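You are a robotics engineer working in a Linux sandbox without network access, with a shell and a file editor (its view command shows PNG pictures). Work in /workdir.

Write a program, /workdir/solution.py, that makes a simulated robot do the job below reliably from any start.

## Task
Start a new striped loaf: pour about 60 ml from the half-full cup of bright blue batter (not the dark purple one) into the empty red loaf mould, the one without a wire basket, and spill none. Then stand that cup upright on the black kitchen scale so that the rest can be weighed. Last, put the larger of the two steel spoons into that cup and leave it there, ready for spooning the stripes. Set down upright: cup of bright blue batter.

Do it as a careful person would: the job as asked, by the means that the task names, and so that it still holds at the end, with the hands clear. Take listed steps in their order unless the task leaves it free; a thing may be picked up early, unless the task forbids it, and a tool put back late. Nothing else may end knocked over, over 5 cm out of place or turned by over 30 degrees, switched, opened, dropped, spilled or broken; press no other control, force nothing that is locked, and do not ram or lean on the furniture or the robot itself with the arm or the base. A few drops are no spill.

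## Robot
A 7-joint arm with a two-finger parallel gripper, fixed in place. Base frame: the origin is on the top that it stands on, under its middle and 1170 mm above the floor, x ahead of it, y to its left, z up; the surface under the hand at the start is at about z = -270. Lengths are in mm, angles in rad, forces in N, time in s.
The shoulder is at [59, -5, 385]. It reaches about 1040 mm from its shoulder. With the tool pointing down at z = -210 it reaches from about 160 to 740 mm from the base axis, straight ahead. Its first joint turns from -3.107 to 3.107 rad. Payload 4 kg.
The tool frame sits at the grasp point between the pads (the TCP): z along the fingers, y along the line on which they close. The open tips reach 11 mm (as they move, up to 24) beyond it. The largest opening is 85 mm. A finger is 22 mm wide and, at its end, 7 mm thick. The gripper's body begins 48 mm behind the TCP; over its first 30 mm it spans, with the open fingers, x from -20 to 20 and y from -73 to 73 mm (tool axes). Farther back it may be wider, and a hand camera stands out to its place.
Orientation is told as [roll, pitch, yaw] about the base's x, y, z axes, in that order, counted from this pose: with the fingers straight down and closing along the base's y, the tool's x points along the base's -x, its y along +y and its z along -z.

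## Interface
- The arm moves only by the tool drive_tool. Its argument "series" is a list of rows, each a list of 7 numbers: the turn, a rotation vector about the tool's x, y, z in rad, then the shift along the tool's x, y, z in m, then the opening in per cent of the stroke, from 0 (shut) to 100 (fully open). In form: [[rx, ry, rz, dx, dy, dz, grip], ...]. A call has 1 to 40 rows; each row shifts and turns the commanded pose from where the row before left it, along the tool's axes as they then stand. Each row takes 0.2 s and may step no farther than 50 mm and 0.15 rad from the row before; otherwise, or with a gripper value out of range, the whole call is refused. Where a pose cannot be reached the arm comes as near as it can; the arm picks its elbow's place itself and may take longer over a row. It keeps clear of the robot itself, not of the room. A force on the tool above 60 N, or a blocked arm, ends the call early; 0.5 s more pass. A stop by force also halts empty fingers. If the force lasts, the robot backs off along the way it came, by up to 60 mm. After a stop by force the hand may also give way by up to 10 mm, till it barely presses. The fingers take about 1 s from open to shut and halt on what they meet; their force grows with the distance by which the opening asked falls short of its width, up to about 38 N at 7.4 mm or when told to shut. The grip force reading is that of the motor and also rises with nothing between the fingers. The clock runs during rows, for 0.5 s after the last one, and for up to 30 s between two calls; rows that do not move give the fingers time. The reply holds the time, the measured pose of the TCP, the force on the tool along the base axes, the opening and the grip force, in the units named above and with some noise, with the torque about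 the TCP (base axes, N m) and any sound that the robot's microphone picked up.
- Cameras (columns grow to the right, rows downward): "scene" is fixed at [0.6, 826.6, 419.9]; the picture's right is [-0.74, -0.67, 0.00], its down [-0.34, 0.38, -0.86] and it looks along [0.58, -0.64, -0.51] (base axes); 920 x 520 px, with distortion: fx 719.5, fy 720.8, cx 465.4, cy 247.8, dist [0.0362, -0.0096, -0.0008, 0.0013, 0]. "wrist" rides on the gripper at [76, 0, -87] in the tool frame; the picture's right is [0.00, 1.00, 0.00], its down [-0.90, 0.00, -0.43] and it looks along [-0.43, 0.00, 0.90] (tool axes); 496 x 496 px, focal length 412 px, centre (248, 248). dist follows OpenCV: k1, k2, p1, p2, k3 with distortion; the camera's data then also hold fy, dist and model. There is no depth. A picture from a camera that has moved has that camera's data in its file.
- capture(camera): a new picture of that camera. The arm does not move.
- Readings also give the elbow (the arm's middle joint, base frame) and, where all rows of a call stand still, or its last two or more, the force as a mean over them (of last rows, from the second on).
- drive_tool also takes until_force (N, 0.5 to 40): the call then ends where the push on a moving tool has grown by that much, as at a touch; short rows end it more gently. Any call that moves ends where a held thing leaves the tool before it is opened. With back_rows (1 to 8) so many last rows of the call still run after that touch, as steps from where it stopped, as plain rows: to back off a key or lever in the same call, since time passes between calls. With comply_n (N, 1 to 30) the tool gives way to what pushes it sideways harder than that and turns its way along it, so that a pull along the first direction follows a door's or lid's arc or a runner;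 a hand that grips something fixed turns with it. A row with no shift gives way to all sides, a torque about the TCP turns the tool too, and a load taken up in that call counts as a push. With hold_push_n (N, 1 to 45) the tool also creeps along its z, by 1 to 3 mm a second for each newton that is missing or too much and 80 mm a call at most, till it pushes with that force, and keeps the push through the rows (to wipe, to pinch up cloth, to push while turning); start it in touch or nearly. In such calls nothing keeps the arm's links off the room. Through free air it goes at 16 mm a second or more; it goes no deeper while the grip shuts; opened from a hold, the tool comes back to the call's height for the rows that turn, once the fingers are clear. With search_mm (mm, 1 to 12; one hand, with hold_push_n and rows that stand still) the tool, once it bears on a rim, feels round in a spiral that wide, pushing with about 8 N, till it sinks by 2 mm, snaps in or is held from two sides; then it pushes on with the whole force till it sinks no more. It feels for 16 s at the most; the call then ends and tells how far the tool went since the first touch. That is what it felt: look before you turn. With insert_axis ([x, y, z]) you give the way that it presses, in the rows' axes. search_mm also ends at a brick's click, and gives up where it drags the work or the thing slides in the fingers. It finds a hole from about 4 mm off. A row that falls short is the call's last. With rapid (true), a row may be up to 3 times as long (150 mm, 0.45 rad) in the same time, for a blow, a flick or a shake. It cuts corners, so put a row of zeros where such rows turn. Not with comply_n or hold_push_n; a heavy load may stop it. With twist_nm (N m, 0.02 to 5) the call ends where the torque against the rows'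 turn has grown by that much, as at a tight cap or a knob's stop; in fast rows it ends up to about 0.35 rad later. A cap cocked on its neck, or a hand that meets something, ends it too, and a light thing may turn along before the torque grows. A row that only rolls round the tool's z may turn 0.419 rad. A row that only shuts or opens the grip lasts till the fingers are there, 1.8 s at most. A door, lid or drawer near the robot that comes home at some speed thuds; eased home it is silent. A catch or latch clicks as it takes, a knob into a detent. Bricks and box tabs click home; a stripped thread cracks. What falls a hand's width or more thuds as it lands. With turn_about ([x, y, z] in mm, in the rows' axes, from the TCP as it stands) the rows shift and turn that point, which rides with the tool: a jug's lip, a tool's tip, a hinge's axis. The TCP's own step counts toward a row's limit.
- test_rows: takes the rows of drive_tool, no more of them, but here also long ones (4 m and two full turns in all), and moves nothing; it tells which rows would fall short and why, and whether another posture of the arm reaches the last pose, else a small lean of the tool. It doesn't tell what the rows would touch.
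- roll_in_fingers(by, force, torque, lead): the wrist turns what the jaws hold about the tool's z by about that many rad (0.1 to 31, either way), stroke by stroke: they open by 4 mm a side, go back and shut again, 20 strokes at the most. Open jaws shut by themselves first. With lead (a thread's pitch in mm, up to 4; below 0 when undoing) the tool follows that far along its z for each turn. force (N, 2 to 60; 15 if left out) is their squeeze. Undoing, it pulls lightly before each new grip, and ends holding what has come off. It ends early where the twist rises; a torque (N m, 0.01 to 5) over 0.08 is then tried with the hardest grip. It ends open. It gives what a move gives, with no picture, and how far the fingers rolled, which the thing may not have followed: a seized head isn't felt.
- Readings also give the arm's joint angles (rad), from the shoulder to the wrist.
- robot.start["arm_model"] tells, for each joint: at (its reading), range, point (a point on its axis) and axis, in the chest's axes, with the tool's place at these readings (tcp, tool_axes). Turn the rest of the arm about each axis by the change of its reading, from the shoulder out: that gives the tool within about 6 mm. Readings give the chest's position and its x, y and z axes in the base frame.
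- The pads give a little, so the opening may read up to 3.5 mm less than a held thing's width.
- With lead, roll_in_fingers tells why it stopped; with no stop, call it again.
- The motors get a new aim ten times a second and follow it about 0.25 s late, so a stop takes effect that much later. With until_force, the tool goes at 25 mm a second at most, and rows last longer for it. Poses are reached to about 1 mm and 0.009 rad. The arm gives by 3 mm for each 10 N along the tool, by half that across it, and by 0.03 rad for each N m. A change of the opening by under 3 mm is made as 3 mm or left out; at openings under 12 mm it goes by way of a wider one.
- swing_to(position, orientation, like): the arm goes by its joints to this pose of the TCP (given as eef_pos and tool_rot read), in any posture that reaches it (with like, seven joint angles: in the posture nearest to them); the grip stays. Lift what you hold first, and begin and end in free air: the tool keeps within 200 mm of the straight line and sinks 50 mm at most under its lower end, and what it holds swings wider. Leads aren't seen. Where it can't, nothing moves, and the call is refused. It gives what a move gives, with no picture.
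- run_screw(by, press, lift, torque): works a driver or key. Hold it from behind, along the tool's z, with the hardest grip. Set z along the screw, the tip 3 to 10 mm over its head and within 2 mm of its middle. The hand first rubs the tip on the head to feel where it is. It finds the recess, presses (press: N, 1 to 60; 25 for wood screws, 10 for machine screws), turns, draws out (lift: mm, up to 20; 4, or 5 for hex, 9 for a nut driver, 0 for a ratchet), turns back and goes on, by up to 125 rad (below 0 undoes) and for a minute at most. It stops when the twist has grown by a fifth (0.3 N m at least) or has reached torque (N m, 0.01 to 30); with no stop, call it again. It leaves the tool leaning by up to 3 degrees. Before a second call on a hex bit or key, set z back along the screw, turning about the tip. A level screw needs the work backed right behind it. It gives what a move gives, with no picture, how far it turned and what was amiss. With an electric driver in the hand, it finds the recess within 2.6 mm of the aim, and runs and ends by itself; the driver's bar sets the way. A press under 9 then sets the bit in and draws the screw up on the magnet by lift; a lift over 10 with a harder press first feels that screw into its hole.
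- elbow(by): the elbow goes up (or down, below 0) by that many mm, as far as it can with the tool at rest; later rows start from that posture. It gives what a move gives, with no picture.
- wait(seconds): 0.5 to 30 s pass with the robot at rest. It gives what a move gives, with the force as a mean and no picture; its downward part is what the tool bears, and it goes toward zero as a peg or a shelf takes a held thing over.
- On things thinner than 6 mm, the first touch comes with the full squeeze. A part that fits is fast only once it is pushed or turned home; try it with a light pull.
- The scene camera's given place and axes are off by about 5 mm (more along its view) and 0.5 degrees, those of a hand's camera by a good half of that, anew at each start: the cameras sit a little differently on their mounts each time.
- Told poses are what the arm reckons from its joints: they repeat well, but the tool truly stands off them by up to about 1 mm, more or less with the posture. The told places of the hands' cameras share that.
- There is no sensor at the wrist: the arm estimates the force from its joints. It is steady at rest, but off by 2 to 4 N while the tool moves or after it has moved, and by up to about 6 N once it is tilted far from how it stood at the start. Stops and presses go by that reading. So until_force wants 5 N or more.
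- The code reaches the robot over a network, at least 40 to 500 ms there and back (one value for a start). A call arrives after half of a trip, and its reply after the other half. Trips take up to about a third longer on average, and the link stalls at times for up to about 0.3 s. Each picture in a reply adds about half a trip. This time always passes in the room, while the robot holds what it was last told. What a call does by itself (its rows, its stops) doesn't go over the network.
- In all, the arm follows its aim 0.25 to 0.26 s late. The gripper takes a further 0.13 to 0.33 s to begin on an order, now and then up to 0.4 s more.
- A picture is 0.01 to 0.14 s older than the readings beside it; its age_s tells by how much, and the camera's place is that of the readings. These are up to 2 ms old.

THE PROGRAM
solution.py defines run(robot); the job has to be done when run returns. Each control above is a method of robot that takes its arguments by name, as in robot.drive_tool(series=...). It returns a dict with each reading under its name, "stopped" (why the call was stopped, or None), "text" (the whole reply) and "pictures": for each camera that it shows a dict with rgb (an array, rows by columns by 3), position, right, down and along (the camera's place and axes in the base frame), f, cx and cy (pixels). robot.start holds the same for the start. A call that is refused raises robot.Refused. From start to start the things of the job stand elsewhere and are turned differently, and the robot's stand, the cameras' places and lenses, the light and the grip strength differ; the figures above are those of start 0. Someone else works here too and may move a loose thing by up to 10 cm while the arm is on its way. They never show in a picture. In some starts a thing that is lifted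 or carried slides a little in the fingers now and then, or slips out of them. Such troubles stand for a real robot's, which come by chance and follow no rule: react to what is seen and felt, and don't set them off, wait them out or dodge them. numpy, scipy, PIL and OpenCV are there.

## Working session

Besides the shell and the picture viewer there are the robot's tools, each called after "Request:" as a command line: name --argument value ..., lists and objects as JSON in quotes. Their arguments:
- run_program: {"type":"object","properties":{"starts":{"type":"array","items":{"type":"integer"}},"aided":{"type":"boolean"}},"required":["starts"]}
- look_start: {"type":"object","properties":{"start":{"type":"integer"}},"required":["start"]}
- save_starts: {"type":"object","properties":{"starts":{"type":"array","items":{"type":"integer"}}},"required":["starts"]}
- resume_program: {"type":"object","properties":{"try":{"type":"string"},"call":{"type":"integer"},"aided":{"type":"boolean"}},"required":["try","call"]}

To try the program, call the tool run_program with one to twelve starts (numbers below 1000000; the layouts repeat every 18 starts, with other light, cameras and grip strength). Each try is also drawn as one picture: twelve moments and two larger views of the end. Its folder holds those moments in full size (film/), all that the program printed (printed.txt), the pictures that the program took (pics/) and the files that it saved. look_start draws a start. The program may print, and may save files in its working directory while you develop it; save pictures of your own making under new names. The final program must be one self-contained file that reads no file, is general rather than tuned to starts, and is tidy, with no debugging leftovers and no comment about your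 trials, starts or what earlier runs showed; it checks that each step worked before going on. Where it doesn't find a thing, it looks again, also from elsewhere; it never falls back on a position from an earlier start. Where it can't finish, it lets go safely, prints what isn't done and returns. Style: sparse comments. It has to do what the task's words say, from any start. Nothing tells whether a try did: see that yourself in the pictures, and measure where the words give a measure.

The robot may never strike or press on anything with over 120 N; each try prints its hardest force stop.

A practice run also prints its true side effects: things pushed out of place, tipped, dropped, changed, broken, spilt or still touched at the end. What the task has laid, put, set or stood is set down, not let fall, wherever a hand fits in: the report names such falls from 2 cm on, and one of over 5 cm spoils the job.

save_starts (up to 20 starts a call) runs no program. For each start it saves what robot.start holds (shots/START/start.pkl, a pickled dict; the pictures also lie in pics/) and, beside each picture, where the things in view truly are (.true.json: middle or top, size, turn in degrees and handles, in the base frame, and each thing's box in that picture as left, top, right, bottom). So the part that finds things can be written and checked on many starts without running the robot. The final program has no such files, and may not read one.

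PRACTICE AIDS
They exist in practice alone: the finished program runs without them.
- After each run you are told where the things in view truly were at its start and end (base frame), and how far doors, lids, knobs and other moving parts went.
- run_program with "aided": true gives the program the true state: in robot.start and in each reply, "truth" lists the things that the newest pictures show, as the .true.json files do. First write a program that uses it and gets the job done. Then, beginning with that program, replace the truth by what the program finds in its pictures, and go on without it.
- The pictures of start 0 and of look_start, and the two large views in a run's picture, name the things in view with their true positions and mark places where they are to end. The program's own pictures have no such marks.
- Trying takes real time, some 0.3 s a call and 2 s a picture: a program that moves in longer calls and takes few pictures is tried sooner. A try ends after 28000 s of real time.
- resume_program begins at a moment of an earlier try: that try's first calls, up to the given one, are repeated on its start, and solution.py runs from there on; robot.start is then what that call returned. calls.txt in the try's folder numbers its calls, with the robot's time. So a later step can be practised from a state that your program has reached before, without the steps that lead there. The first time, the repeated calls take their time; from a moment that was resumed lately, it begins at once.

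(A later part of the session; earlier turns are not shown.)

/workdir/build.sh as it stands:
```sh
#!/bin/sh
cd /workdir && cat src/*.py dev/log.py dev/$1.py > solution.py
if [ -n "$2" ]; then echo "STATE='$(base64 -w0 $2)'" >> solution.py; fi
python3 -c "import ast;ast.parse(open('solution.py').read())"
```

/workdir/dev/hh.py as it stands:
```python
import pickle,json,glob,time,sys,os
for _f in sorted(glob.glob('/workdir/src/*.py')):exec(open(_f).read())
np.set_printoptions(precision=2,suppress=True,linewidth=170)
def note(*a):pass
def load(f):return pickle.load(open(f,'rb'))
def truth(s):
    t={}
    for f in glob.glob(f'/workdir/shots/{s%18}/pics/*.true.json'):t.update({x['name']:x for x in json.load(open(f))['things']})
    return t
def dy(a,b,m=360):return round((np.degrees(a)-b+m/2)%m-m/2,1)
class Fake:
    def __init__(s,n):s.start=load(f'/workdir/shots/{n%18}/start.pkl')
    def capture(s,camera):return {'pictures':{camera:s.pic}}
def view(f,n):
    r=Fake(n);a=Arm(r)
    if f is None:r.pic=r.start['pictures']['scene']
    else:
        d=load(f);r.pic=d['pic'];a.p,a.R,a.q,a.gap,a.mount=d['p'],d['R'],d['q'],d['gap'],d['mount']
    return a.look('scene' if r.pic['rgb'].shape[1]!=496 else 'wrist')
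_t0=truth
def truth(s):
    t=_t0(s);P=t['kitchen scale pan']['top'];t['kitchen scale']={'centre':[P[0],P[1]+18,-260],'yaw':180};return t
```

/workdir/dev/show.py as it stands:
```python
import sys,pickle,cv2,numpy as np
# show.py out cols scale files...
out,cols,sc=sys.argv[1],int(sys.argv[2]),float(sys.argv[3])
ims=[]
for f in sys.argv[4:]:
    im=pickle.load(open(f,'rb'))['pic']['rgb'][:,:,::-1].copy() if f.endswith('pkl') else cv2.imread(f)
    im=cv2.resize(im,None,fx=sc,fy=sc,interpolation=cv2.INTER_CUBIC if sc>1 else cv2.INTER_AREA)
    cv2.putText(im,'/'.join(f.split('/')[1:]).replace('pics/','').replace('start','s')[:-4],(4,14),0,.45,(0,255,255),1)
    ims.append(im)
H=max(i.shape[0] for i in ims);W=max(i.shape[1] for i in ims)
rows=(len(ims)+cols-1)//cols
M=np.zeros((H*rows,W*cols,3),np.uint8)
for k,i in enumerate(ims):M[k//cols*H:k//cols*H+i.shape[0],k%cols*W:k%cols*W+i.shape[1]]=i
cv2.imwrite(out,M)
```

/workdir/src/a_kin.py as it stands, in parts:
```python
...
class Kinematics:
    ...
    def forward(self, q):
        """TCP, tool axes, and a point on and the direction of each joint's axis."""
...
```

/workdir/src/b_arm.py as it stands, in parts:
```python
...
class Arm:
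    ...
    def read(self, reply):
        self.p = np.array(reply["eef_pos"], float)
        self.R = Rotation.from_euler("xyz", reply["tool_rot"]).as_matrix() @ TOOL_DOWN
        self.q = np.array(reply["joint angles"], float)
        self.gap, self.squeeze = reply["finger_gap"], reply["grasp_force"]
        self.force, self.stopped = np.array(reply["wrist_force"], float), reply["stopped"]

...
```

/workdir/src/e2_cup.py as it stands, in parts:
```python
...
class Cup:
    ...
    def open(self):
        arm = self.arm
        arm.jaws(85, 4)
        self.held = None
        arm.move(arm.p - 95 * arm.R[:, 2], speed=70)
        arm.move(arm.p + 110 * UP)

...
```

View /tmp/m.png

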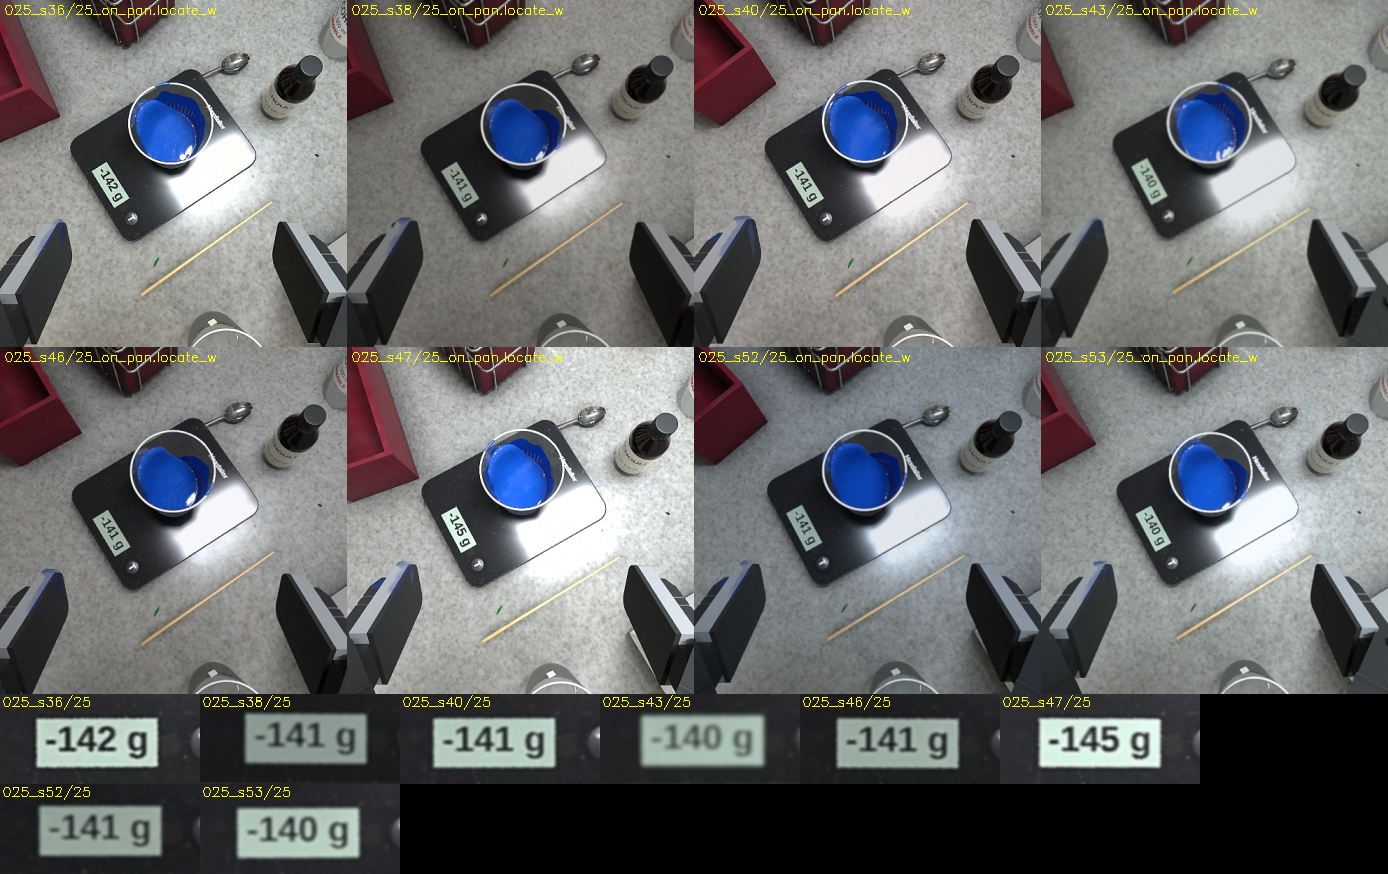

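```bash
cd /workdir && python3 dev/k16.py 0 18 | cut -c1-150; echo > dev/e18.py; ./build.sh e18
```

```text
  0 m[711. 326.]  172 c[441. 386.] s[688. 529.] -154 | ok room  33 pourmargin 0.50 | ok 2 az 115 skew 0.0 2s
  1 m[700. 420.]  180 c[450. 420.] s[460. 571.]  -88 | ok room  25 pourmargin 0.48 | ok 1 az 100 skew 0.0 3s
  2 m[746. 334.]  171 c[500. 370.] s[655. 520.]   16 | ok room  25 pourmargin 0.48 | ok 0 az 115 skew 0.0 0s
  3 m[719. 382.]  -13 c[500. 370.] s[631. 547.]   20 | ok room  25 pourmargin 0.48 | ok 1 az 115 skew -12.0 3s
  4 m[723. 317.]    8 c[481. 382.] s[589. 546.]  -13 | ok room  30 pourmargin 0.35 | ok 1 az 100 skew 24.0 5s
  5 m[750. 370.]  180 c[427. 384.] s[680. 528.] -177 | ok room  32 pourmargin 0.47 | ok 2 az 115 skew 24.0 5s
  6 m[750. 370.]  180 c[469. 373.] s[586. 508.]  160 | ok room  26 pourmargin 0.47 | ok 1 az 115 skew 24.0 5s
  7 m[688. 372.]   -5 c[371. 372.] s[454. 527.] -118 | ok room  26 pourmargin 0.50 | ok 1 az 115 skew 0.0 0s
  8 m[700. 420.]  180 c[456. 434.] s[447. 564.]  169 | ok room  31 pourmargin 0.48 | ok 1 az 115 skew 0.0 2s
  9 m[750. 420.]  180 c[500. 435.] s[400. 564.]   99 | ok room  32 pourmargin 0.45 | ok 0 az 115 skew 0.0 0s
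 10 m[733. 296.]   -1 c[500. 370.] s[592. 503.]   13 | ok room  25 pourmargin 0.50 | ok 0 az 115 skew 0.0 0s
 11 m[630. 331.]  171 c[332. 374.] s[387. 516.]   -1 | ok room  28 pourmargin 0.50 | ok 0 az 85 skew 0.0 0s
 12 m[723. 378.]  -17 c[387. 384.] s[541. 535.]   -2 | ok room  33 pourmargin 0.48 | ok 0 az 100 skew 0.0 0s
 13 m[747. 318.]   -8 c[452. 382.] s[497. 532.] -138 | ok room  31 pourmargin 0.36 | ok 1 az 115 skew 0.0 2s
 14 m[750. 370.]  180 c[396. 384.] s[513. 437.]   86 | ok room  32 pourmargin 0.47 | ok 0 az 115 skew 0.0 0s
 15 m[717. 359.]  178 c[500. 370.] s[530. 564.]  -23 | ok room  25 pourmargin 0.49 | ok 1 az 115 skew 24.0 3s
 16 m[684. 347.]   14 c[325. 376.] s[663. 512.] -161 | ok room  29 pourmargin 0.50 | ok 1 az 115 skew 0.0 2s
 17 m[684. 357.] -179 c[450. 370.] s[589. 466.]  -11 | ok room  25 pourmargin 0.37 | ok 0 az 55 skew 0.0 0s
```

Request:
run_program --starts '[54,56,57,59,60,64,69,70,58]'

```text
start 54: the program ran to its end; ended at 375 s after 196 calls; force stops 0; side effects: none; picture: runs/026_start54/film.png
truly, at the start (base frame, mm): cup of blue batter middle [441.0, 386.0, -220.0], turned -55.0 degrees; empty loaf mould middle [711.0, 326.0, -222.0], turned 172.0 degrees; kitchen scale pan top [420.0, 182.0, -251.0], turned 180.0 degrees; spoon middle [688.0, 529.0, -261.0], turned -154.0 degrees; jar of charcoal powder middle [858.0, -158.0, 272.0], turned 177.0 degrees; lid middle [858.0, -158.0, 302.0], turned 177.0 degrees; jar of green mica middle [950.0, -142.0, 272.0], turned 170.0 degrees; lid middle [950.0, -142.0, 302.0], turned 170.0 degrees; jar of blue mica middle [1042.0, -158.0, 272.0], turned -167.0 degrees; lid middle [1042.0, -158.0, 302.0], turned -167.0 degrees; jar of purple mica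 middle [1134.0, -142.0, 272.0], turned -174.0 degrees; lid middle [1134.0, -142.0, 302.0], turned -174.0 degrees; alcohol spray trigger middle [454.0, -150.0, -90.0], turned to -0.0 degrees (shut 0.0, open 20.0)
truly, at the end (base frame, mm): cup of blue batter middle [419.0, 187.0, -201.0], turned -96.0 degrees; empty loaf mould middle [711.0, 326.0, -222.0], turned 172.0 degrees; kitchen scale pan top [420.0, 182.0, -251.0], turned 180.0 degrees; spoon middle [446.0, 166.0, -163.0], turned 141.0 degrees; lid middle [390.0, 20.0, -161.0], turned 170.0 degrees; kitchen scale middle [420.0, 200.0, -260.0], turned 180.0 degrees; bottle of patchouli oil middle [390.0, 20.0, -213.0], turned 170.0 degrees; kitchen scale tare button middle [365.0, 286.0, -251.0], slid to -0.0 (shut 0.0, open 2.0); teaspoon middle [485.0, 79.0, -263.0], turned -100.0 degrees; swirl stick middle [275.0, 220.0, -267.0], turned -89.0 degrees; alcohol spray trigger middle [454.0, -150.0, -90.0], turned to -0.0 degrees (shut 0.0, open 20.0); empty mixing cup middle [175.0, 280.0, -220.0], turned 180.0 degrees; alcohol spray middle [428.0, -135.0, -158.0], turned 150.0 degrees; wire basket middle [752.0, 135.0, -213.0], turned -169.0 degrees; rainbow soap loaf middle [750.0, 134.0, -218.0]; kitchen roll middle [280.0, -150.0, -155.0], turned 180.0 degrees
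truly, parts that move: alcohol spray trigger turns from 0 (shut) to 20 (open) degrees: -0 at the start, -0 to -0 on the way, -0 at the end; kitchen scale tare button slides from 0 (shut) to 2 (open) mm: -0 at the start, -0 to -0 on the way, -0 at the end; microwave door turns from 0 (shut) to 100 (open) degrees: 0 at the start, 0 to 0 on the way, 0 at the end
Trying again: the spoon is no longer where it lay.
Trying again: the arm was stopped: stopped in row 6: the held thing left the tool; the commanded pose is now the measured one.
Done.

start 56: the program ran to its end; ended at 451 s after 216 calls; force stops 0; side effects: none; picture: runs/026_start56/film.png
truly, at the start (base frame, mm): cup of blue batter middle [500.0, 370.0, -220.0], turned 180.0 degrees; empty loaf mould middle [746.0, 334.0, -222.0], turned 171.0 degrees; kitchen scale pan top [420.0, 182.0, -251.0], turned 180.0 degrees; spoon middle [655.0, 520.0, -261.0], turned 16.0 degrees; empty mixing cup middle [175.0, 280.0, -220.0], turned 180.0 degrees; kitchen scale tare button middle [365.0, 286.0, -251.0], slid to -0.0 (shut 0.0, open 2.0)
truly, at the end (base frame, mm): cup of blue batter middle [410.0, 193.0, -201.0], turned 123.0 degrees; empty loaf mould middle [746.0, 334.0, -222.0], turned 171.0 degrees; kitchen scale pan top [420.0, 182.0, -251.0], turned -180.0 degrees; spoon middle [427.0, 170.0, -167.0], turned 132.0 degrees; lid middle [390.0, 20.0, -161.0], turned 170.0 degrees; kitchen scale middle [420.0, 200.0, -260.0], turned -180.0 degrees; bottle of patchouli oil middle [390.0, 20.0, -213.0], turned 170.0 degrees; kitchen scale tare button middle [365.0, 286.0, -251.0], slid to -0.0 (shut 0.0, open 2.0); teaspoon middle [486.0, 79.0, -263.0], turned -100.0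 degrees; swirl stick middle [275.0, 220.0, -267.0], turned -89.0 degrees; alcohol spray trigger middle [454.0, -150.0, -90.0], turned to -0.0 degrees (shut 0.0, open 20.0); empty mixing cup middle [175.0, 280.0, -220.0], turned 180.0 degrees; alcohol spray middle [428.0, -135.0, -158.0], turned 150.0 degrees; kitchen roll middle [280.0, -150.0, -155.0], turned 180.0 degrees; wire basket middle [752.0, 136.0, -213.0], turned -169.0 degrees; rainbow soap loaf middle [750.0, 135.0, -218.0]
truly, parts that move: kitchen scale tare button slides from 0 (shut) to 2 (open) mm: -0 at the start, -0 to -0 on the way, -0 at the end; microwave door turns from 0 (shut) to 100 (open) degrees: 0 at the start, 0 to 0 on the way, 0 at the end; alcohol spray trigger turns from 0 (shut) to 20 (open) degrees: -0 at the start, -0 to -0 on the way, -0 at the end
Trying again: the arm was stopped: stopped in row 6: the held thing left the tool; the commanded pose is now the measured one.
Trying again: the arm was stopped: stopped in row 6: the held thing left the tool; the commanded pose is now the measured one.
Trying again: the arm was stopped: stopped in row 6: the held thing left the tool; the commanded pose is now the measured one.
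Done.

start 57: the program ran to its end; ended at 268 s after 134 calls; force stops 0; side effects: none; picture: runs/026_start57/film.png
truly, at the start (base frame, mm): cup of blue batter middle [500.0, 370.0, -220.0], turned 180.0 degrees; empty loaf mould middle [719.0, 382.0, -222.0], turned -13.0 degrees; kitchen scale pan top [420.0, 182.0, -251.0], turned 180.0 degrees; spoon middle [631.0, 547.0, -261.0], turned 20.0 degrees; rainbow soap loaf middle [750.0, 134.0, -218.0]; wire basket middle [752.0, 135.0, -213.0], turned -169.0 degrees; loaf mould middle [750.0, 135.0, -217.0], turned -169.0 degrees; cup of green batter middle [880.0, 10.0, -220.0], turned 180.0 degrees; cup of purple batter middle [780.0, -115.0, -220.0], turned -165.0 degrees; cup of orange batter middle [675.0, -100.0, -220.0], turned 170.0 degrees; alcohol spray trigger middle [454.0, -150.0, -90.0], turned to -0.0 degrees (shut 0.0, open 20.0); cup of yellow batter middle [570.0, -125.0, -220.0], turned -175.0 degrees
truly, at the end (base frame, mm): cup of blue batter middle [416.0, 184.0, -201.0], turned 137.0 degrees; empty loaf mould middle [719.0, 382.0, -222.0], turned -13.0 degrees; kitchen scale pan top [420.0, 182.0, -251.0], turned 180.0 degrees; spoon middle [442.0, 170.0, -167.0], turned 148.0 degrees; lid middle [390.0, 20.0, -161.0], turned 170.0 degrees; kitchen scale middle [420.0, 200.0, -260.0], turned 180.0 degrees; bottle of patchouli oil middle [390.0, 20.0, -213.0], turned 170.0 degrees; kitchen scale tare button middle [365.0, 286.0, -251.0], slid to -0.0 (shut 0.0, open 2.0); teaspoon middle [485.0, 79.0, -263.0], turned -100.0 degrees; swirl stick middle [275.0, 220.0, -267.0], turned -89.0 degrees; alcohol spray trigger middle [454.0, -150.0, -90.0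], turned to -0.0 degrees (shut 0.0, open 20.0); empty mixing cup middle [175.0, 280.0, -220.0], turned 180.0 degrees; alcohol spray middle [428.0, -135.0, -158.0], turned 150.0 degrees; wire basket middle [752.0, 135.0, -213.0], turned -169.0 degrees; rainbow soap loaf middle [750.0, 134.0, -218.0]; kitchen roll middle [280.0, -150.0, -155.0], turned 180.0 degrees
truly, parts that move: alcohol spray trigger turns from 0 (shut) to 20 (open) degrees: -0 at the start, -0 to -0 on the way, -0 at the end; kitchen scale tare button slides from 0 (shut) to 2 (open) mm: -0 at the start, -0 to -0 on the way, -0 at the end; microwave door turns from 0 (shut) to 100 (open) degrees: 0 at the start, 0 to 0 on the way, 0 at the end; microwave turntable turns from 0 (shut) to 90 (open) degrees: 0 at the start, 0 to 0 on the way, 0 at the end; right bench cupboard door turns from 0 (shut) to 108 (open) degrees: 0 at the start, 0 to 0 on the way, 0 at the end
Done.

start 59: the program ran to its end; ended at 207 s after 95 calls; force stops 0; side effects: none; picture: runs/026_start59/film.png
truly, at the start (base frame, mm): cup of blue batter middle [427.0, 384.0, -220.0], turned -62.0 degrees; empty loaf mould middle [750.0, 370.0, -222.0], turned 180.0 degrees; kitchen scale pan top [420.0, 182.0, -251.0], turned 180.0 degrees; spoon middle [680.0, 528.0, -261.0], turned -177.0 degrees; empty mixing cup middle [175.0, 280.0, -220.0], turned 180.0 degrees; microwave door middle [16.0, 142.0, -129.0], turned to 0.0 degrees (shut 0.0, open 100.0); soap trimming middle [-31.0, 447.0, -266.0], turned -155.0 degrees; lid middle [-255.0, 550.0, -63.0], turned 160.0 degrees; sponge middle [10.0, 295.0, -254.0]
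truly, at the end (base frame, mm): cup of blue batter middle [419.0, 185.0, -201.0], turned -103.0 degrees; empty loaf mould middle [750.0, 370.0, -222.0], turned 180.0 degrees; spoon middle [730.0, 468.0, -261.0], turned -176.0 degrees; kitchen scale tare button middle [365.0, 286.0, -251.0], slid to -0.0 (shut 0.0, open 2.0)
truly, parts that move: microwave door turns from 0 (shut) to 100 (open) degrees: 0 at the start, 0 to 0 on the way, 0 at the end; kitchen scale tare button slides from 0 (shut) to 2 (open) mm: -0 at the start, -0 to -0 on the way, -0 at the end
Trying again: the spoon is no longer where it lay.
Stopping: the spoon is out of reach.
Not done: put the large spoon in the cup.

start 60: the program ran to its end; ended at 245 s after 127 calls; force stops 0; side effects: none; picture: runs/026_start60/film.png
truly, at the start (base frame, mm): cup of blue batter middle [469.0, 373.0, -220.0], turned 88.0 degrees; empty loaf mould middle [750.0, 370.0, -222.0], turned 180.0 degrees; kitchen scale pan top [420.0, 182.0, -251.0], turned 180.0 degrees; spoon middle [586.0, 508.0, -261.0], turned 160.0 degrees; kitchen scale tare button middle [365.0, 286.0, -251.0], slid to -0.0 (shut 0.0, open 2.0); lid middle [390.0, 20.0, -161.0], turned 170.0 degrees; kitchen scale middle [420.0, 200.0, -260.0], turned 180.0 degrees; empty mixing cup middle [175.0, 280.0, -220.0], turned 180.0 degrees; swirl stick middle [275.0, 220.0, -267.0], turned -89.0 degrees; bottle of patchouli oil middle [390.0, 20.0, -213.0], turned 170.0 degrees; microwave door middle [16.0, 142.0, -129.0], turned to 0.0 degrees (shut 0.0, open 100.0)
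truly, at the end (base frame, mm): cup of blue batter middle [418.0, 189.0, -201.0], turned 44.0 degrees; empty loaf mould middle [750.0, 370.0, -222.0], turned 180.0 degrees; kitchen scale pan top [420.0, 182.0, -251.0], turned 180.0 degrees; spoon middle [443.0, 170.0, -166.0], turned 143.0 degrees; lid middle [390.0, 20.0, -161.0], turned 170.0 degrees; kitchen scale middle [420.0, 200.0, -260.0], turned 180.0 degrees; bottle of patchouli oil middle [390.0, 20.0, -213.0], turned 170.0 degrees; kitchen scale tare button middle [365.0, 286.0, -251.0], slid to -0.0 (shut 0.0, open 2.0); teaspoon middle [485.0, 79.0, -263.0], turned -100.0 degrees; swirl stick middle [275.0, 220.0, -267.0], turned -89.0 degrees; alcohol spray trigger middle [454.0, -150.0, -90.0], turned to -0.0 degrees (shut 0.0, open 20.0); empty mixing cup middle [175.0, 280.0, -220.0], turned 180.0 degrees; alcohol spray middle [428.0, -135.0, -158.0], turned 150.0 degrees; wire basket middle [752.0, 135.0, -213.0], turned -169.0 degrees; rainbow soap loaf middle [750.0, 134.0, -218.0]; kitchen roll middle [280.0, -150.0, -155.0], turned 180.0 degrees
truly, parts that move: kitchen scale tare button slides from 0 (shut) to 2 (open) mm: -0 at the start, -0 to -0 on the way, -0 at the end; microwave door turns from 0 (shut) to 100 (open) degrees: 0 at the start, 0 to 0 on the way, 0 at the end; microwave timer dial turns from 0 (shut) to 300 (open) degrees: 0 at the start, 0 to 0 on the way, 0 at the end; alcohol spray trigger turns from 0 (shut) to 20 (open) degrees: -0 at the start, -0 to -0 on the way, -0 at the end
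Done.

start 64: the program ran to its end; ended at 195 s after 104 calls; force stops 0; side effects: none; picture: runs/026_start64/film.png
truly, at the start (base frame, mm): cup of blue batter middle [500.0, 370.0, -220.0], turned 180.0 degrees; empty loaf mould middle [733.0, 296.0, -222.0], turned -1.0 degrees; kitchen scale pan top [420.0, 182.0, -251.0], turned 180.0 degrees; spoon middle [592.0, 503.0, -261.0], turned 13.0 degrees; lid middle [390.0, 20.0, -161.0], turned 170.0 degrees; kitchen scale middle [420.0, 200.0, -260.0], turned 180.0 degrees; kitchen scale tare button middle [365.0, 286.0, -251.0], slid to -0.0 (shut 0.0, open 2.0); rainbow soap loaf middle [750.0, 134.0, -218.0]; wire basket middle [752.0, 135.0, -213.0], turned -169.0 degrees; loaf mould middle [750.0, 135.0, -217.0], turned -169.0 degrees; teaspoon middle [485.0, 79.0, -263.0], turned -99.0 degrees; bottle of patchouli oil middle [390.0, 20.0, -213.0], turned 170.0 degrees
truly, at the end (base frame, mm): cup of blue batter middle [420.0, 189.0, -201.0], turned 133.0 degrees; empty loaf mould middle [733.0, 296.0, -222.0], turned -1.0 degrees; kitchen scale pan top [420.0, 182.0, -251.0], turned 180.0 degrees; spoon middle [444.0, 172.0, -167.0], turned 142.0 degrees; lid middle [390.0, 20.0, -161.0], turned 170.0 degrees; kitchen scale middle [420.0, 200.0, -260.0], turned 180.0 degrees; bottle of patchouli oil middle [390.0, 20.0, -213.0], turned 170.0 degrees; kitchen scale tare button middle [365.0, 286.0, -251.0], slid to -0.0 (shut 0.0, open 2.0); teaspoon middle [485.0, 79.0, -263.0], turned -100.0 degrees; swirl stick middle [275.0, 220.0, -267.0], turned -89.0 degrees; alcohol spray trigger middle [454.0, -150.0, -90.0], turned to -0.0 degrees (shut 0.0, open 20.0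); empty mixing cup middle [175.0, 280.0, -220.0], turned 180.0 degrees; alcohol spray middle [428.0, -135.0, -158.0], turned 150.0 degrees; wire basket middle [752.0, 135.0, -213.0], turned -169.0 degrees; rainbow soap loaf middle [750.0, 134.0, -218.0]; kitchen roll middle [280.0, -150.0, -155.0], turned 180.0 degrees
truly, parts that move: kitchen scale tare button slides from 0 (shut) to 2 (open) mm: -0 at the start, -0 to -0 on the way, -0 at the end; microwave door turns from 0 (shut) to 100 (open) degrees: 0 at the start, 0 to 0 on the way, 0 at the end; microwave power dial turns from 0 (shut) to 180 (open) degrees: 180 at the start, 180 to 180 on the way, 180 at the end; alcohol spray trigger turns from 0 (shut) to 20 (open) degrees: -0 at the start, -0 to -0 on the way, -0 at the end
Done.

start 69: the program ran to its end; ended at 277 s after 143 calls; force stops 0; side effects: none; picture: runs/026_start69/film.png
truly, at the start (base frame, mm): cup of blue batter middle [500.0, 370.0, -220.0], turned 180.0 degrees; empty loaf mould middle [717.0, 359.0, -222.0], turned 178.0 degrees; kitchen scale pan top [420.0, 182.0, -251.0], turned 180.0 degrees; spoon middle [530.0, 564.0, -261.0], turned -23.0 degrees; kitchen scale tare button middle [365.0, 286.0, -251.0], slid to -0.0 (shut 0.0, open 2.0); empty mixing cup middle [175.0, 280.0, -220.0], turned 180.0 degrees
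truly, at the end (base frame, mm): cup of blue batter middle [421.0, 188.0, -202.0], turned 132.0 degrees; empty loaf mould middle [717.0, 359.0, -222.0], turned 178.0 degrees; kitchen scale pan top [419.0, 182.0, -252.0], turned 180.0 degrees; spoon middle [445.0, 168.0, -161.0], turned 141.0 degrees; lid middle [390.0, 20.0, -161.0], turned 170.0 degrees; kitchen scale middle [420.0, 200.0, -261.0], turned 180.0 degrees; bottle of patchouli oil middle [390.0, 20.0, -213.0], turned 170.0 degrees; kitchen scale tare button middle [365.0, 286.0, -251.0], slid to -0.0 (shut 0.0, open 2.0); teaspoon middle [486.0, 77.0, -263.0], turned -101.0 degrees; swirl stick middle [275.0, 220.0, -267.0], turned -89.0 degrees; alcohol spray trigger middle [454.0, -150.0, -90.0], turned to -0.0 degrees (shut 0.0, open 20.0); alcohol spray middle [428.0, -135.0, -158.0], turned 150.0 degrees; empty mixing cup middle [175.0, 280.0, -220.0], turned 180.0 degrees; wire basket middle [752.0, 135.0, -213.0], turned -169.0 degrees; rainbow soap loaf middle [750.0, 134.0, -218.0]; loaf mould middle [750.0, 135.0, -217.0], turned -169.0 degrees
truly, parts that move: kitchen scale tare button slides from 0 (shut) to 2 (open) mm: -0 at the start, -0 to -0 on the way, -0 at the end; microwave door turns from 0 (shut) to 100 (open) degrees: 0 at the start, 0 to 0 on the way, 0 at the end; microwave power dial turns from 0 (shut) to 180 (open) degrees: 180 at the start, 180 to 180 on the way, 180 at the end; microwave timer dial turns from 0 (shut) to 300 (open) degrees: 0 at the start, 0 to 0 on the way, 0 at the end; alcohol spray trigger turns from 0 (shut) to 20 (open) degrees: -0 at the start, -0 to -0 on the way, -0 at the end
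Trying again: the spoon is no longer where it lay.
Trying again: the arm was stopped: the held thing left the tool; the commanded pose is now the measured one.
Done.

start 70: the program ran to its end; ended at 351 s after 155 calls; force stops 0; side effects: none; picture: runs/026_start70/film.png
truly, at the start (base frame, mm): cup of blue batter middle [325.0, 376.0, -220.0], turned -165.0 degrees; empty loaf mould middle [684.0, 347.0, -222.0], turned 14.0 degrees; kitchen scale pan top [370.0, 182.0, -251.0], turned 180.0 degrees; spoon middle [663.0, 512.0, -261.0], turned -161.0 degrees; jar of charcoal powder middle [808.0, -158.0, 272.0], turned 177.0 degrees; lid middle [808.0, -158.0, 302.0], turned 177.0 degrees; jar of green mica middle [900.0, -142.0, 272.0], turned 170.0 degrees; lid middle [900.0, -142.0, 302.0], turned 170.0 degrees; jar of blue mica middle [992.0, -158.0, 272.0], turned -167.0 degrees; cup of green batter middle [830.0, 10.0, -220.0], turned 180.0 degrees; rainbow soap loaf middle [700.0, 134.0, -218.0]; wire basket middle [702.0, 135.0, -213.0], turned -169.0 degrees; loaf mould middle [700.0, 135.0, -217.0], turned -169.0 degrees; cup of purple batter middle [730.0, -115.0, -220.0], turned -165.0 degrees; cup of orange batter middle [625.0, -100.0, -220.0], turned 170.0 degrees; cup of red batter middle [935.0, -120.0, -220.0], turned -150.0 degrees
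truly, at the end (base frame, mm): cup of blue batter middle [370.0, 189.0, -201.0], turned 162.0 degrees; empty loaf mould middle [684.0, 347.0, -222.0], turned 14.0 degrees; kitchen scale pan top [370.0, 182.0, -251.0], turned 180.0 degrees; spoon middle [393.0, 174.0, -168.0], turned 148.0 degrees; lid middle [340.0, 20.0, -161.0], turned 170.0 degrees; kitchen scale middle [370.0, 200.0, -260.0], turned 180.0 degrees; bottle of patchouli oil middle [340.0, 20.0, -213.0], turned 170.0 degrees; kitchen scale tare button middle [315.0, 286.0, -251.0], slid to -0.0 (shut 0.0, open 2.0); teaspoon middle [435.0, 79.0, -263.0], turned -100.0 degrees; swirl stick middle [225.0, 220.0, -267.0], turned -89.0 degrees; alcohol spray trigger middle [404.0, -150.0, -90.0], turned to -0.0 degrees (shut 0.0, open 20.0); empty mixing cup middle [125.0, 280.0, -220.0], turned 180.0 degrees; alcohol spray middle [378.0, -135.0, -158.0], turned 150.0 degrees; wire basket middle [702.0, 135.0, -213.0], turned -169.0 degrees; rainbow soap loaf middle [700.0, 134.0, -218.0]; loaf mould middle [700.0, 135.0, -217.0], turned -169.0 degrees
truly, parts that move: alcohol spray trigger turns from 0 (shut) to 20 (open) degrees: -0 at the start, -0 to -0 on the way, -0 at the end; kitchen scale tare button slides from 0 (shut) to 2 (open) mm: -0 at the start, -0 to -0 on the way, -0 at the end; microwave door turns from 0 (shut) to 100 (open) degrees: 0 at the start, 0 to 0 on the way, 0 at the end; microwave power dial turns from 0 (shut) to 180 (open) degrees: 180 at the start, 180 to 180 on the way, 180 at the end
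Done.

start 58: the program ran to its end; ended at 5 s after 5 calls; force stops 0; side effects: none; picture: runs/026_start58/film.png
truly, at the start (base frame, mm): cup of blue batter middle [481.0, 382.0, -220.0], turned -28.0 degrees; empty loaf mould middle [723.0, 317.0, -222.0], turned 8.0 degrees; kitchen scale pan top [420.0, 182.0, -251.0], turned 180.0 degrees; spoon middle [589.0, 546.0, -261.0], turned -13.0 degrees; kitchen scale tare button middle [365.0, 286.0, -251.0], slid to -0.0 (shut 0.0, open 2.0); lid middle [390.0, 20.0, -161.0], turned 170.0 degrees; kitchen scale middle [420.0, 200.0, -260.0], turned 180.0 degrees; empty mixing cup middle [175.0, 280.0, -220.0], turned 180.0 degrees; swirl stick middle [275.0, 220.0, -267.0], turned -89.0 degrees
truly, at the end (base frame, mm): cup of blue batter middle [481.0, 382.0, -220.0], turned -28.0 degrees; empty loaf mould middle [723.0, 317.0, -222.0], turned 8.0 degrees; kitchen scale pan top [420.0, 182.0, -251.0], turned 180.0 degrees; spoon middle [589.0, 546.0, -261.0], turned -13.0 degrees; kitchen scale tare button middle [365.0, 286.0, -251.0], slid to -0.0 (shut 0.0, open 2.0); kitchen scale middle [420.0, 200.0, -260.0], turned 180.0 degrees
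truly, parts that move: kitchen scale tare button slides from 0 (shut) to 2 (open) mm: -0 at the start, -0 to -0 on the way, -0 at the end
Stopping: the arm was stopped: the arm was blocked; the commanded pose is now the measured one.
Not done: pour 60 ml into the mould; stand the cup on the scale; put the large spoon in the cup.
```

```bash
cd /workdir
cat runs/026_start58/moves.txt | cut -c1-250; cat runs/026_start58/calls.txt; ls runs/026_start58/film; for d in runs/02[2456]_start*; do echo -n "$d "; head -1 $d/moves.txt | cut -d' ' -f3- | sed 's/F\[.*//' ; done | sort -t[ -k3 | cut -c6-
```

```text
0.0 _init2.__init__ [379.1 302.6 161.7] q[ 0.7   0.64 -0.07  1.86  0.07  0.65  2.32] F[0. 0. 0.] gap 85.2 0.1  
# 00___init__.__init___s
# 01_work.get_ready_w
2.8 work.get_ready [416.4 399.4 138.1] q[ 0.87  0.79 -0.01  1.62  0.11  0.65  2.29] F[-0.2  2.2  1.8] gap 85.2 0.0 the arm was blocked; the commanded pose is now the measured one ['the upper arm leant on something, up to 27 N']
3.8 let_go [416.9 397.6 138.5] q[ 0.87  0.79 -0.01  1.62  0.11  0.65  2.29] F[-1.7  1.1  0.6] gap 85.2 0.1  ['the upper arm leant on something, up to 5 N']
5.0 let_go.jaws [416.9 397.7 138.7] q[ 0.87  0.79 -0.01  1.62  0.11  0.65  2.29] F[-1.7  1.1  0.7] gap 85.2 0.0  
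1 0.2 s capture
2 0.8 s capture
3 2.8 s swing_to
4 3.8 s drive_tool
5 5.0 s drive_tool
00_0s.png
01_0s.png
02_0s.png
03_0s.png
04_0s.png
05_0s.png
06_0s.png
07_0s.png
08_0s.png
09_5s.png
10_5s.png
11_5s.png
026_start70 [752.   27.  125.9] q[ 0.29  1.31  0.99  0.7  -0.96  1.42 -2.86] 
026_start58 [379.1 302.6 161.7] q[ 0.7   0.64 -0.07  1.86  0.07  0.65  2.32] 
026_start60 [361.8 277.1 120.1] q[ 0.81  0.69  0.1   1.99 -0.14  0.47  2.53] 
022_start10 [335.1 315.5 120.1] q[ 0.83  0.7  -0.03  1.95  0.04  0.49  2.25] 
022_start20 [425.1 396.2 158.9] q[ 0.94  0.81  0.2   1.5  -0.19  0.86  2.47] 
022_start3 [505.8 131.9 120.3] q[ 0.94  1.06  1.13  1.82 -1.12  1.07 -2.5 ] 
024_start40 [390.4 377.8 120.1] q[ 0.96  0.81  0.18  1.66 -0.2   0.69  2.46] 
025_start40 [390.4 377.8 120.1] q[ 0.96  0.81  0.18  1.66 -0.2   0.69  2.46] 
022_start22 [553.8 186.9 162.1] q[ 0.96  1.07  1.17  1.56 -1.03  1.23 -2.74] 
026_start64 [523.2 269.9 120.3] q[ 1.    1.01  0.86  1.54  2.27 -1.    0.12] 
026_start69 [374.4 468.7 119.8] q[ 1.01  0.91  0.06  1.4  -0.06  0.83  2.21] 
024_start46 [271.  470.4 119.9] q[ 1.06  0.84 -0.14  1.6   0.16  0.72  1.86] 
025_start46 [271.  470.4 119.9] q[ 1.06  0.84 -0.14  1.6   0.16  0.72  1.86] 
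024_start49 [495.7 286.2 141.8] q[ 1.07  0.96  0.88  1.59  2.3  -1.01  0.07] 
024_start36 [417.7 151.2 120.1] q[ 1.12  0.98  1.14  2.08 -1.17  0.96 -2.44] 
025_start36 [417.7 151.2 120.1] q[ 1.12  0.98  1.14  2.08 -1.17  0.96 -2.44] 
026_start56 [247.6 488.2 120.6] q[ 1.13  0.85 -0.12  1.57  0.14  0.73  1.83] 
022_start24 [204.3 407.9 120. ] q[ 1.16  0.72 -0.1   1.9   0.13  0.52  1.8 ] 
022_start34 [286.4 359.4 129.7] q[ 1.17  0.69  0.23  1.93 -0.29  0.55  2.4 ] 
022_start29 [222.2 406.5 134.8] q[ 1.19  0.69  0.01  1.88 -0.    0.56  1.96] 
024_start38 [231.2 520.2 137.5] q[ 1.22  0.86 -0.06  1.46  0.06  0.83  1.84] 
025_start38 [231.2 520.2 137.5] q[ 1.22  0.86 -0.06  1.46  0.06  0.83  1.84] 
022_start26 [283.4 435.7 155.6] q[ 1.23  0.73  0.21  1.69 -0.2   0.74  2.22] 
024_start47 [447.9 350.8 120.2] q[ 1.23  1.    0.88  1.59  2.25 -0.99 -0.05] 
025_start47 [447.9 350.8 120.2] q[ 1.23  1.    0.88  1.59  2.25 -0.99 -0.05] 
024_start51 [159.9 454.9 120. ] q[ 1.28  0.77 -0.11  1.78  0.14  0.6   1.67] 
026_start59 [114.4 441.6 144.7] q[ 1.35  0.69 -0.13  1.85  0.15  0.61  1.56] 
024_start52 [ 89.6 535.9 143. ] q[ 1.44  0.83 -0.13  1.5   0.13  0.81  1.52] 
025_start52 [ 89.6 535.9 143. ] q[ 1.44  0.83 -0.13  1.5   0.13  0.81  1.52] 
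024_start43 [751.5  29.8 119.6] q[-0.13  1.3  -0.7   0.67 -2.45 -1.32 -0.29] 
025_start43 [751.5  29.8 119.6] q[-0.13  1.3  -0.7   0.67 -2.45 -1.32 -0.29] 
026_start57 [751.   45.8 132.7] q[-0.15  1.33 -0.93  0.65  0.9   1.4   2.78] 
022_start0 [751.6  39.6 139.7] q[-0.16  1.32 -0.93  0.65  0.9   1.42  2.79] 
026_start54 [ 735.8 -152.1  245.9] q[-0.41  1.37 -1.72  0.48  1.61  1.81  3.06] 
024_start53 [349.3 140.3 131.7] q[-1.95 -0.94 -1.92  2.24 -1.2   0.95 -2.32] 
025_start53 [349.3 140.3 131.7] q[-1.95 -0.94 -1.92  2.24 -1.2   0.95 -2.32] 
022_start30 [531.9 111.9 166.1] q[-2.26 -1.14 -1.78  1.67 -1.15  1.34 -2.44] 
```

View /workdir/runs/026_start58/film.png

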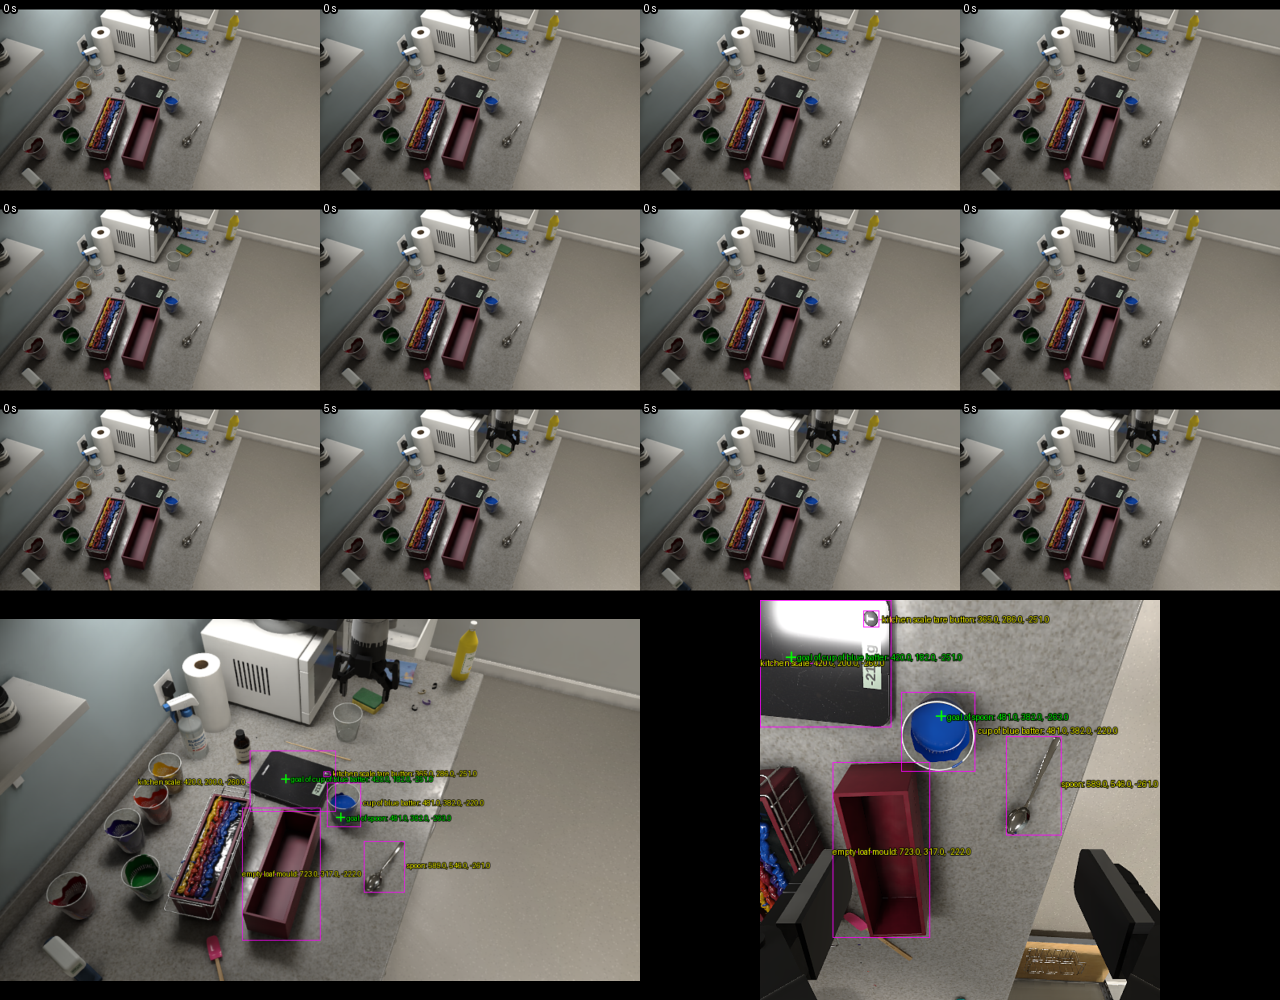

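```bash
cd /workdir && cat > dev/l1.py <<'E'
exec(open('/workdir/dev/hh.py').read())
import re
a=Arm(Fake(0));print(a.kin.upper,a.kin.fore,a.kin.hand)
def show(n,q,s):
    o=np.r_[np.array(truth(s)['kitchen scale pan']['top'][:2])-[420,182],0]
    J=a.kin.forward(q)[2]-o
    def at(z,A,B):return (A+(B-A)*(z-A[2])/(B[2]-A[2]))[:2].round()
    print(n,o[:2],q[:4],'elbow',J[3].round(),'upper@600',at(600,J[1],J[3]),'fore@600',at(600,J[3],J[5]),'wrist',J[5].round())
show('HIT',np.array([ 0.87,0.79,-0.01,1.62,0.11,0.65,2.29]),58)
for d in sorted(glob.glob('runs/02[246]_start*')):
    l=open(d+'/moves.txt').readline();q=np.array([float(x) for x in re.search(r'q\[(.*?)\]',l).group(1).split()])
    if abs(q[1])<1.2 and (q[0]<1.15):show(d[5:],q,int(d.split('start')[1]))
E
python3 dev/l1.py; ls runs | head -20; ls runs/00[3-7]*/pics | head -50 | tr '\n' ' '
```

```text
420.7845612212347 314.35167858971727 309.5002260247659
HIT [0. 0.] [ 0.87  0.79 -0.01  1.62] elbow [257. 225. 681.] upper@600 [204. 162.] fore@600 [301. 282.] wrist [385. 391. 447.]
022_start10 [0. 0.] [ 0.83  0.7  -0.03  1.95] elbow [247. 196. 707.] upper@600 [186. 130.] fore@600 [281. 242.] wrist [336. 316. 430.]
022_start20 [0. 0.] [0.94 0.81 0.2  1.5 ] elbow [245. 243. 674.] upper@600 [198. 180.] fore@600 [309. 297.] wrist [425. 395. 466.]
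022_start22 [0. 0.] [0.96 1.07 1.17 1.56] elbow [281. 299. 582.] upper@600 [301. 327.] fore@600 [236. 317.] wrist [553. 188. 471.]
022_start3 [0. 0.] [0.94 1.06 1.13 1.82] elbow [285. 293. 586.] upper@600 [301. 314.] fore@600 [265. 308.] wrist [505. 131. 429.]
022_start30 [0. 0.] [-2.26 -1.14 -1.78  1.67] elbow [295. 305. 555.] upper@600 [358. 385.] fore@600 [157. 417.] wrist [531. 112. 477.]
024_start36 [0. 0.] [1.12 0.98 1.14 2.08] elbow [222. 313. 614.] upper@600 [212. 293.] fore@600 [237. 301.] wrist [418. 152. 429.]
024_start40 [0. 0.] [0.96 0.81 0.18 1.66] elbow [240. 247. 674.] upper@600 [195. 183.] fore@600 [286. 286.] wrist [391. 376. 431.]
024_start46 [0. 0.] [ 1.06  0.84 -0.14  1.6 ] elbow [218. 270. 666.] upper@600 [182. 206.] fore@600 [233. 326.] wrist [272. 469. 429.]
024_start49 [0. 0.] [1.07 0.96 0.88 1.59] elbow [234. 301. 622.] upper@600 [218. 273.] fore@600 [268. 299.] wrist [497. 285. 451.]
024_start53 [-50.   0.] [-1.95 -0.94 -1.92  2.24] elbow [224. 324. 628.] upper@600 [210. 287.] fore@600 [250. 297.] wrist [399. 142. 440.]
026_start56 [0. 0.] [ 1.13  0.85 -0.12  1.57] elbow [200. 283. 663.] upper@600 [169. 218.] fore@600 [213. 338.] wrist [248. 488. 429.]
026_start58 [0. 0.] [ 0.7   0.64 -0.07  1.86] elbow [255. 157. 723.] upper@600 [186.  99.] fore@600 [317. 226.] wrist [381. 299. 471.]
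026_start60 [0. 0.] [0.81 0.69 0.1  1.99] elbow [249. 190. 709.] upper@600 [187. 125.] fore@600 [292. 224.] wrist [361. 276. 428.]
026_start64 [0. 0.] [1.   1.01 0.86 1.54] elbow [260. 298. 605.] upper@600 [256. 291.] fore@600 [267. 297.] wrist [522. 272. 432.]
026_start69 [0. 0.] [1.01 0.91 0.06 1.4 ] elbow [241. 278. 643.] upper@600 [212. 232.] fore@600 [268. 317.] wrist [375. 469. 431.]
002_start0
003_start6
004_start6
005_start6
006_start6
007_start6
008_start6
009_start6
010_start6
011_start0
011_start12
011_start15
011_start4
012_start4
013_start0
013_start13
013_start15
013_start8
014_start13
015_start13
runs/003_start6/pics: 000_scene.json 000_scene.png 000_wrist.json 000_wrist.png  runs/004_start6/pics: 000_scene.json 000_scene.png 000_wrist.json 000_wrist.png 005_wrist.json 005_wrist.png 008_wrist.json 008_wrist.png 010_wrist.json 010_wrist.png  runs/005_start6/pics: 000_scene.json 000_scene.png 000_wrist.json 000_wrist.png  runs/006_start6/pics: 000_scene.json 000_scene.png 000_wrist.json 000_wrist.png 008_wrist.json 008_wrist.png 010_wrist.json 010_wrist.png 013_wrist.json 013_wrist.png  runs/007_start6/pics: 000_scene.json 000_scene.png 000_wrist.json 000_wrist.png 003_wrist.json 003_wrist.png 007_wrist.json 007_wrist.png 010_wrist.json 010_wrist.png 011_scene.json 011_scene.png 017_wrist.json 
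```

```bash
cd /workdir && python3 dev/show.py /tmp/m.png 3 0.9 runs/004_start6/pics/0{05,08,10}_wrist.png runs/006_start6/pics/0{08,10,13}_wrist.png; cat runs/004_start6/pics/005_wrist.json; cat dev/tri.py
```

```text
{"position": [299.6, 555.6, 73.5], "right": [0.4186, 0.9082, -0.003], "down": [-0.391, 0.1832, 0.9019], "along": [0.8197, -0.3764, 0.4318], "f": 411.8, "cx": 248.0, "cy": 248.0, "age_s": 0.027}import pickle,numpy as np
np.set_printoptions(precision=1,suppress=True)
def ray(p,u,v):
    d=p['right']*(u-p['cx'])/p['f']+p['down']*(v-p['cy'])/p['f']+p['along'];return p['position'],d/np.linalg.norm(d)
def tri(obs):
    A=np.zeros((3,3));b=np.zeros(3)
    for p,u,v in obs:
        o,d=ray(p,u,v);M=np.eye(3)-np.outer(d,d);A+=M;b+=M@o
    return np.linalg.solve(A,b)
if __name__=='__main__':
    P=[pickle.load(open(f'runs/004_start6/up{k}.pkl','rb'))['pic'] for k in range(3)]
    print('lamp',tri([(P[0],306,253),(P[1],392,216),(P[2],269,201)]))
    print('shelf near corner',tri([(P[0],22,154),(P[1],145,96)]))
    print('shelf far corner',tri([(P[0],260,98),(P[1],360,50),(P[2],212,20)]))
    for uv in [(29,303),(169,392),(168,408)]:
        o,d=ray(P[1],*uv);print([o+d*t for t in (400,600,800,1000)])
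    for p in P:print(p['position'])
```

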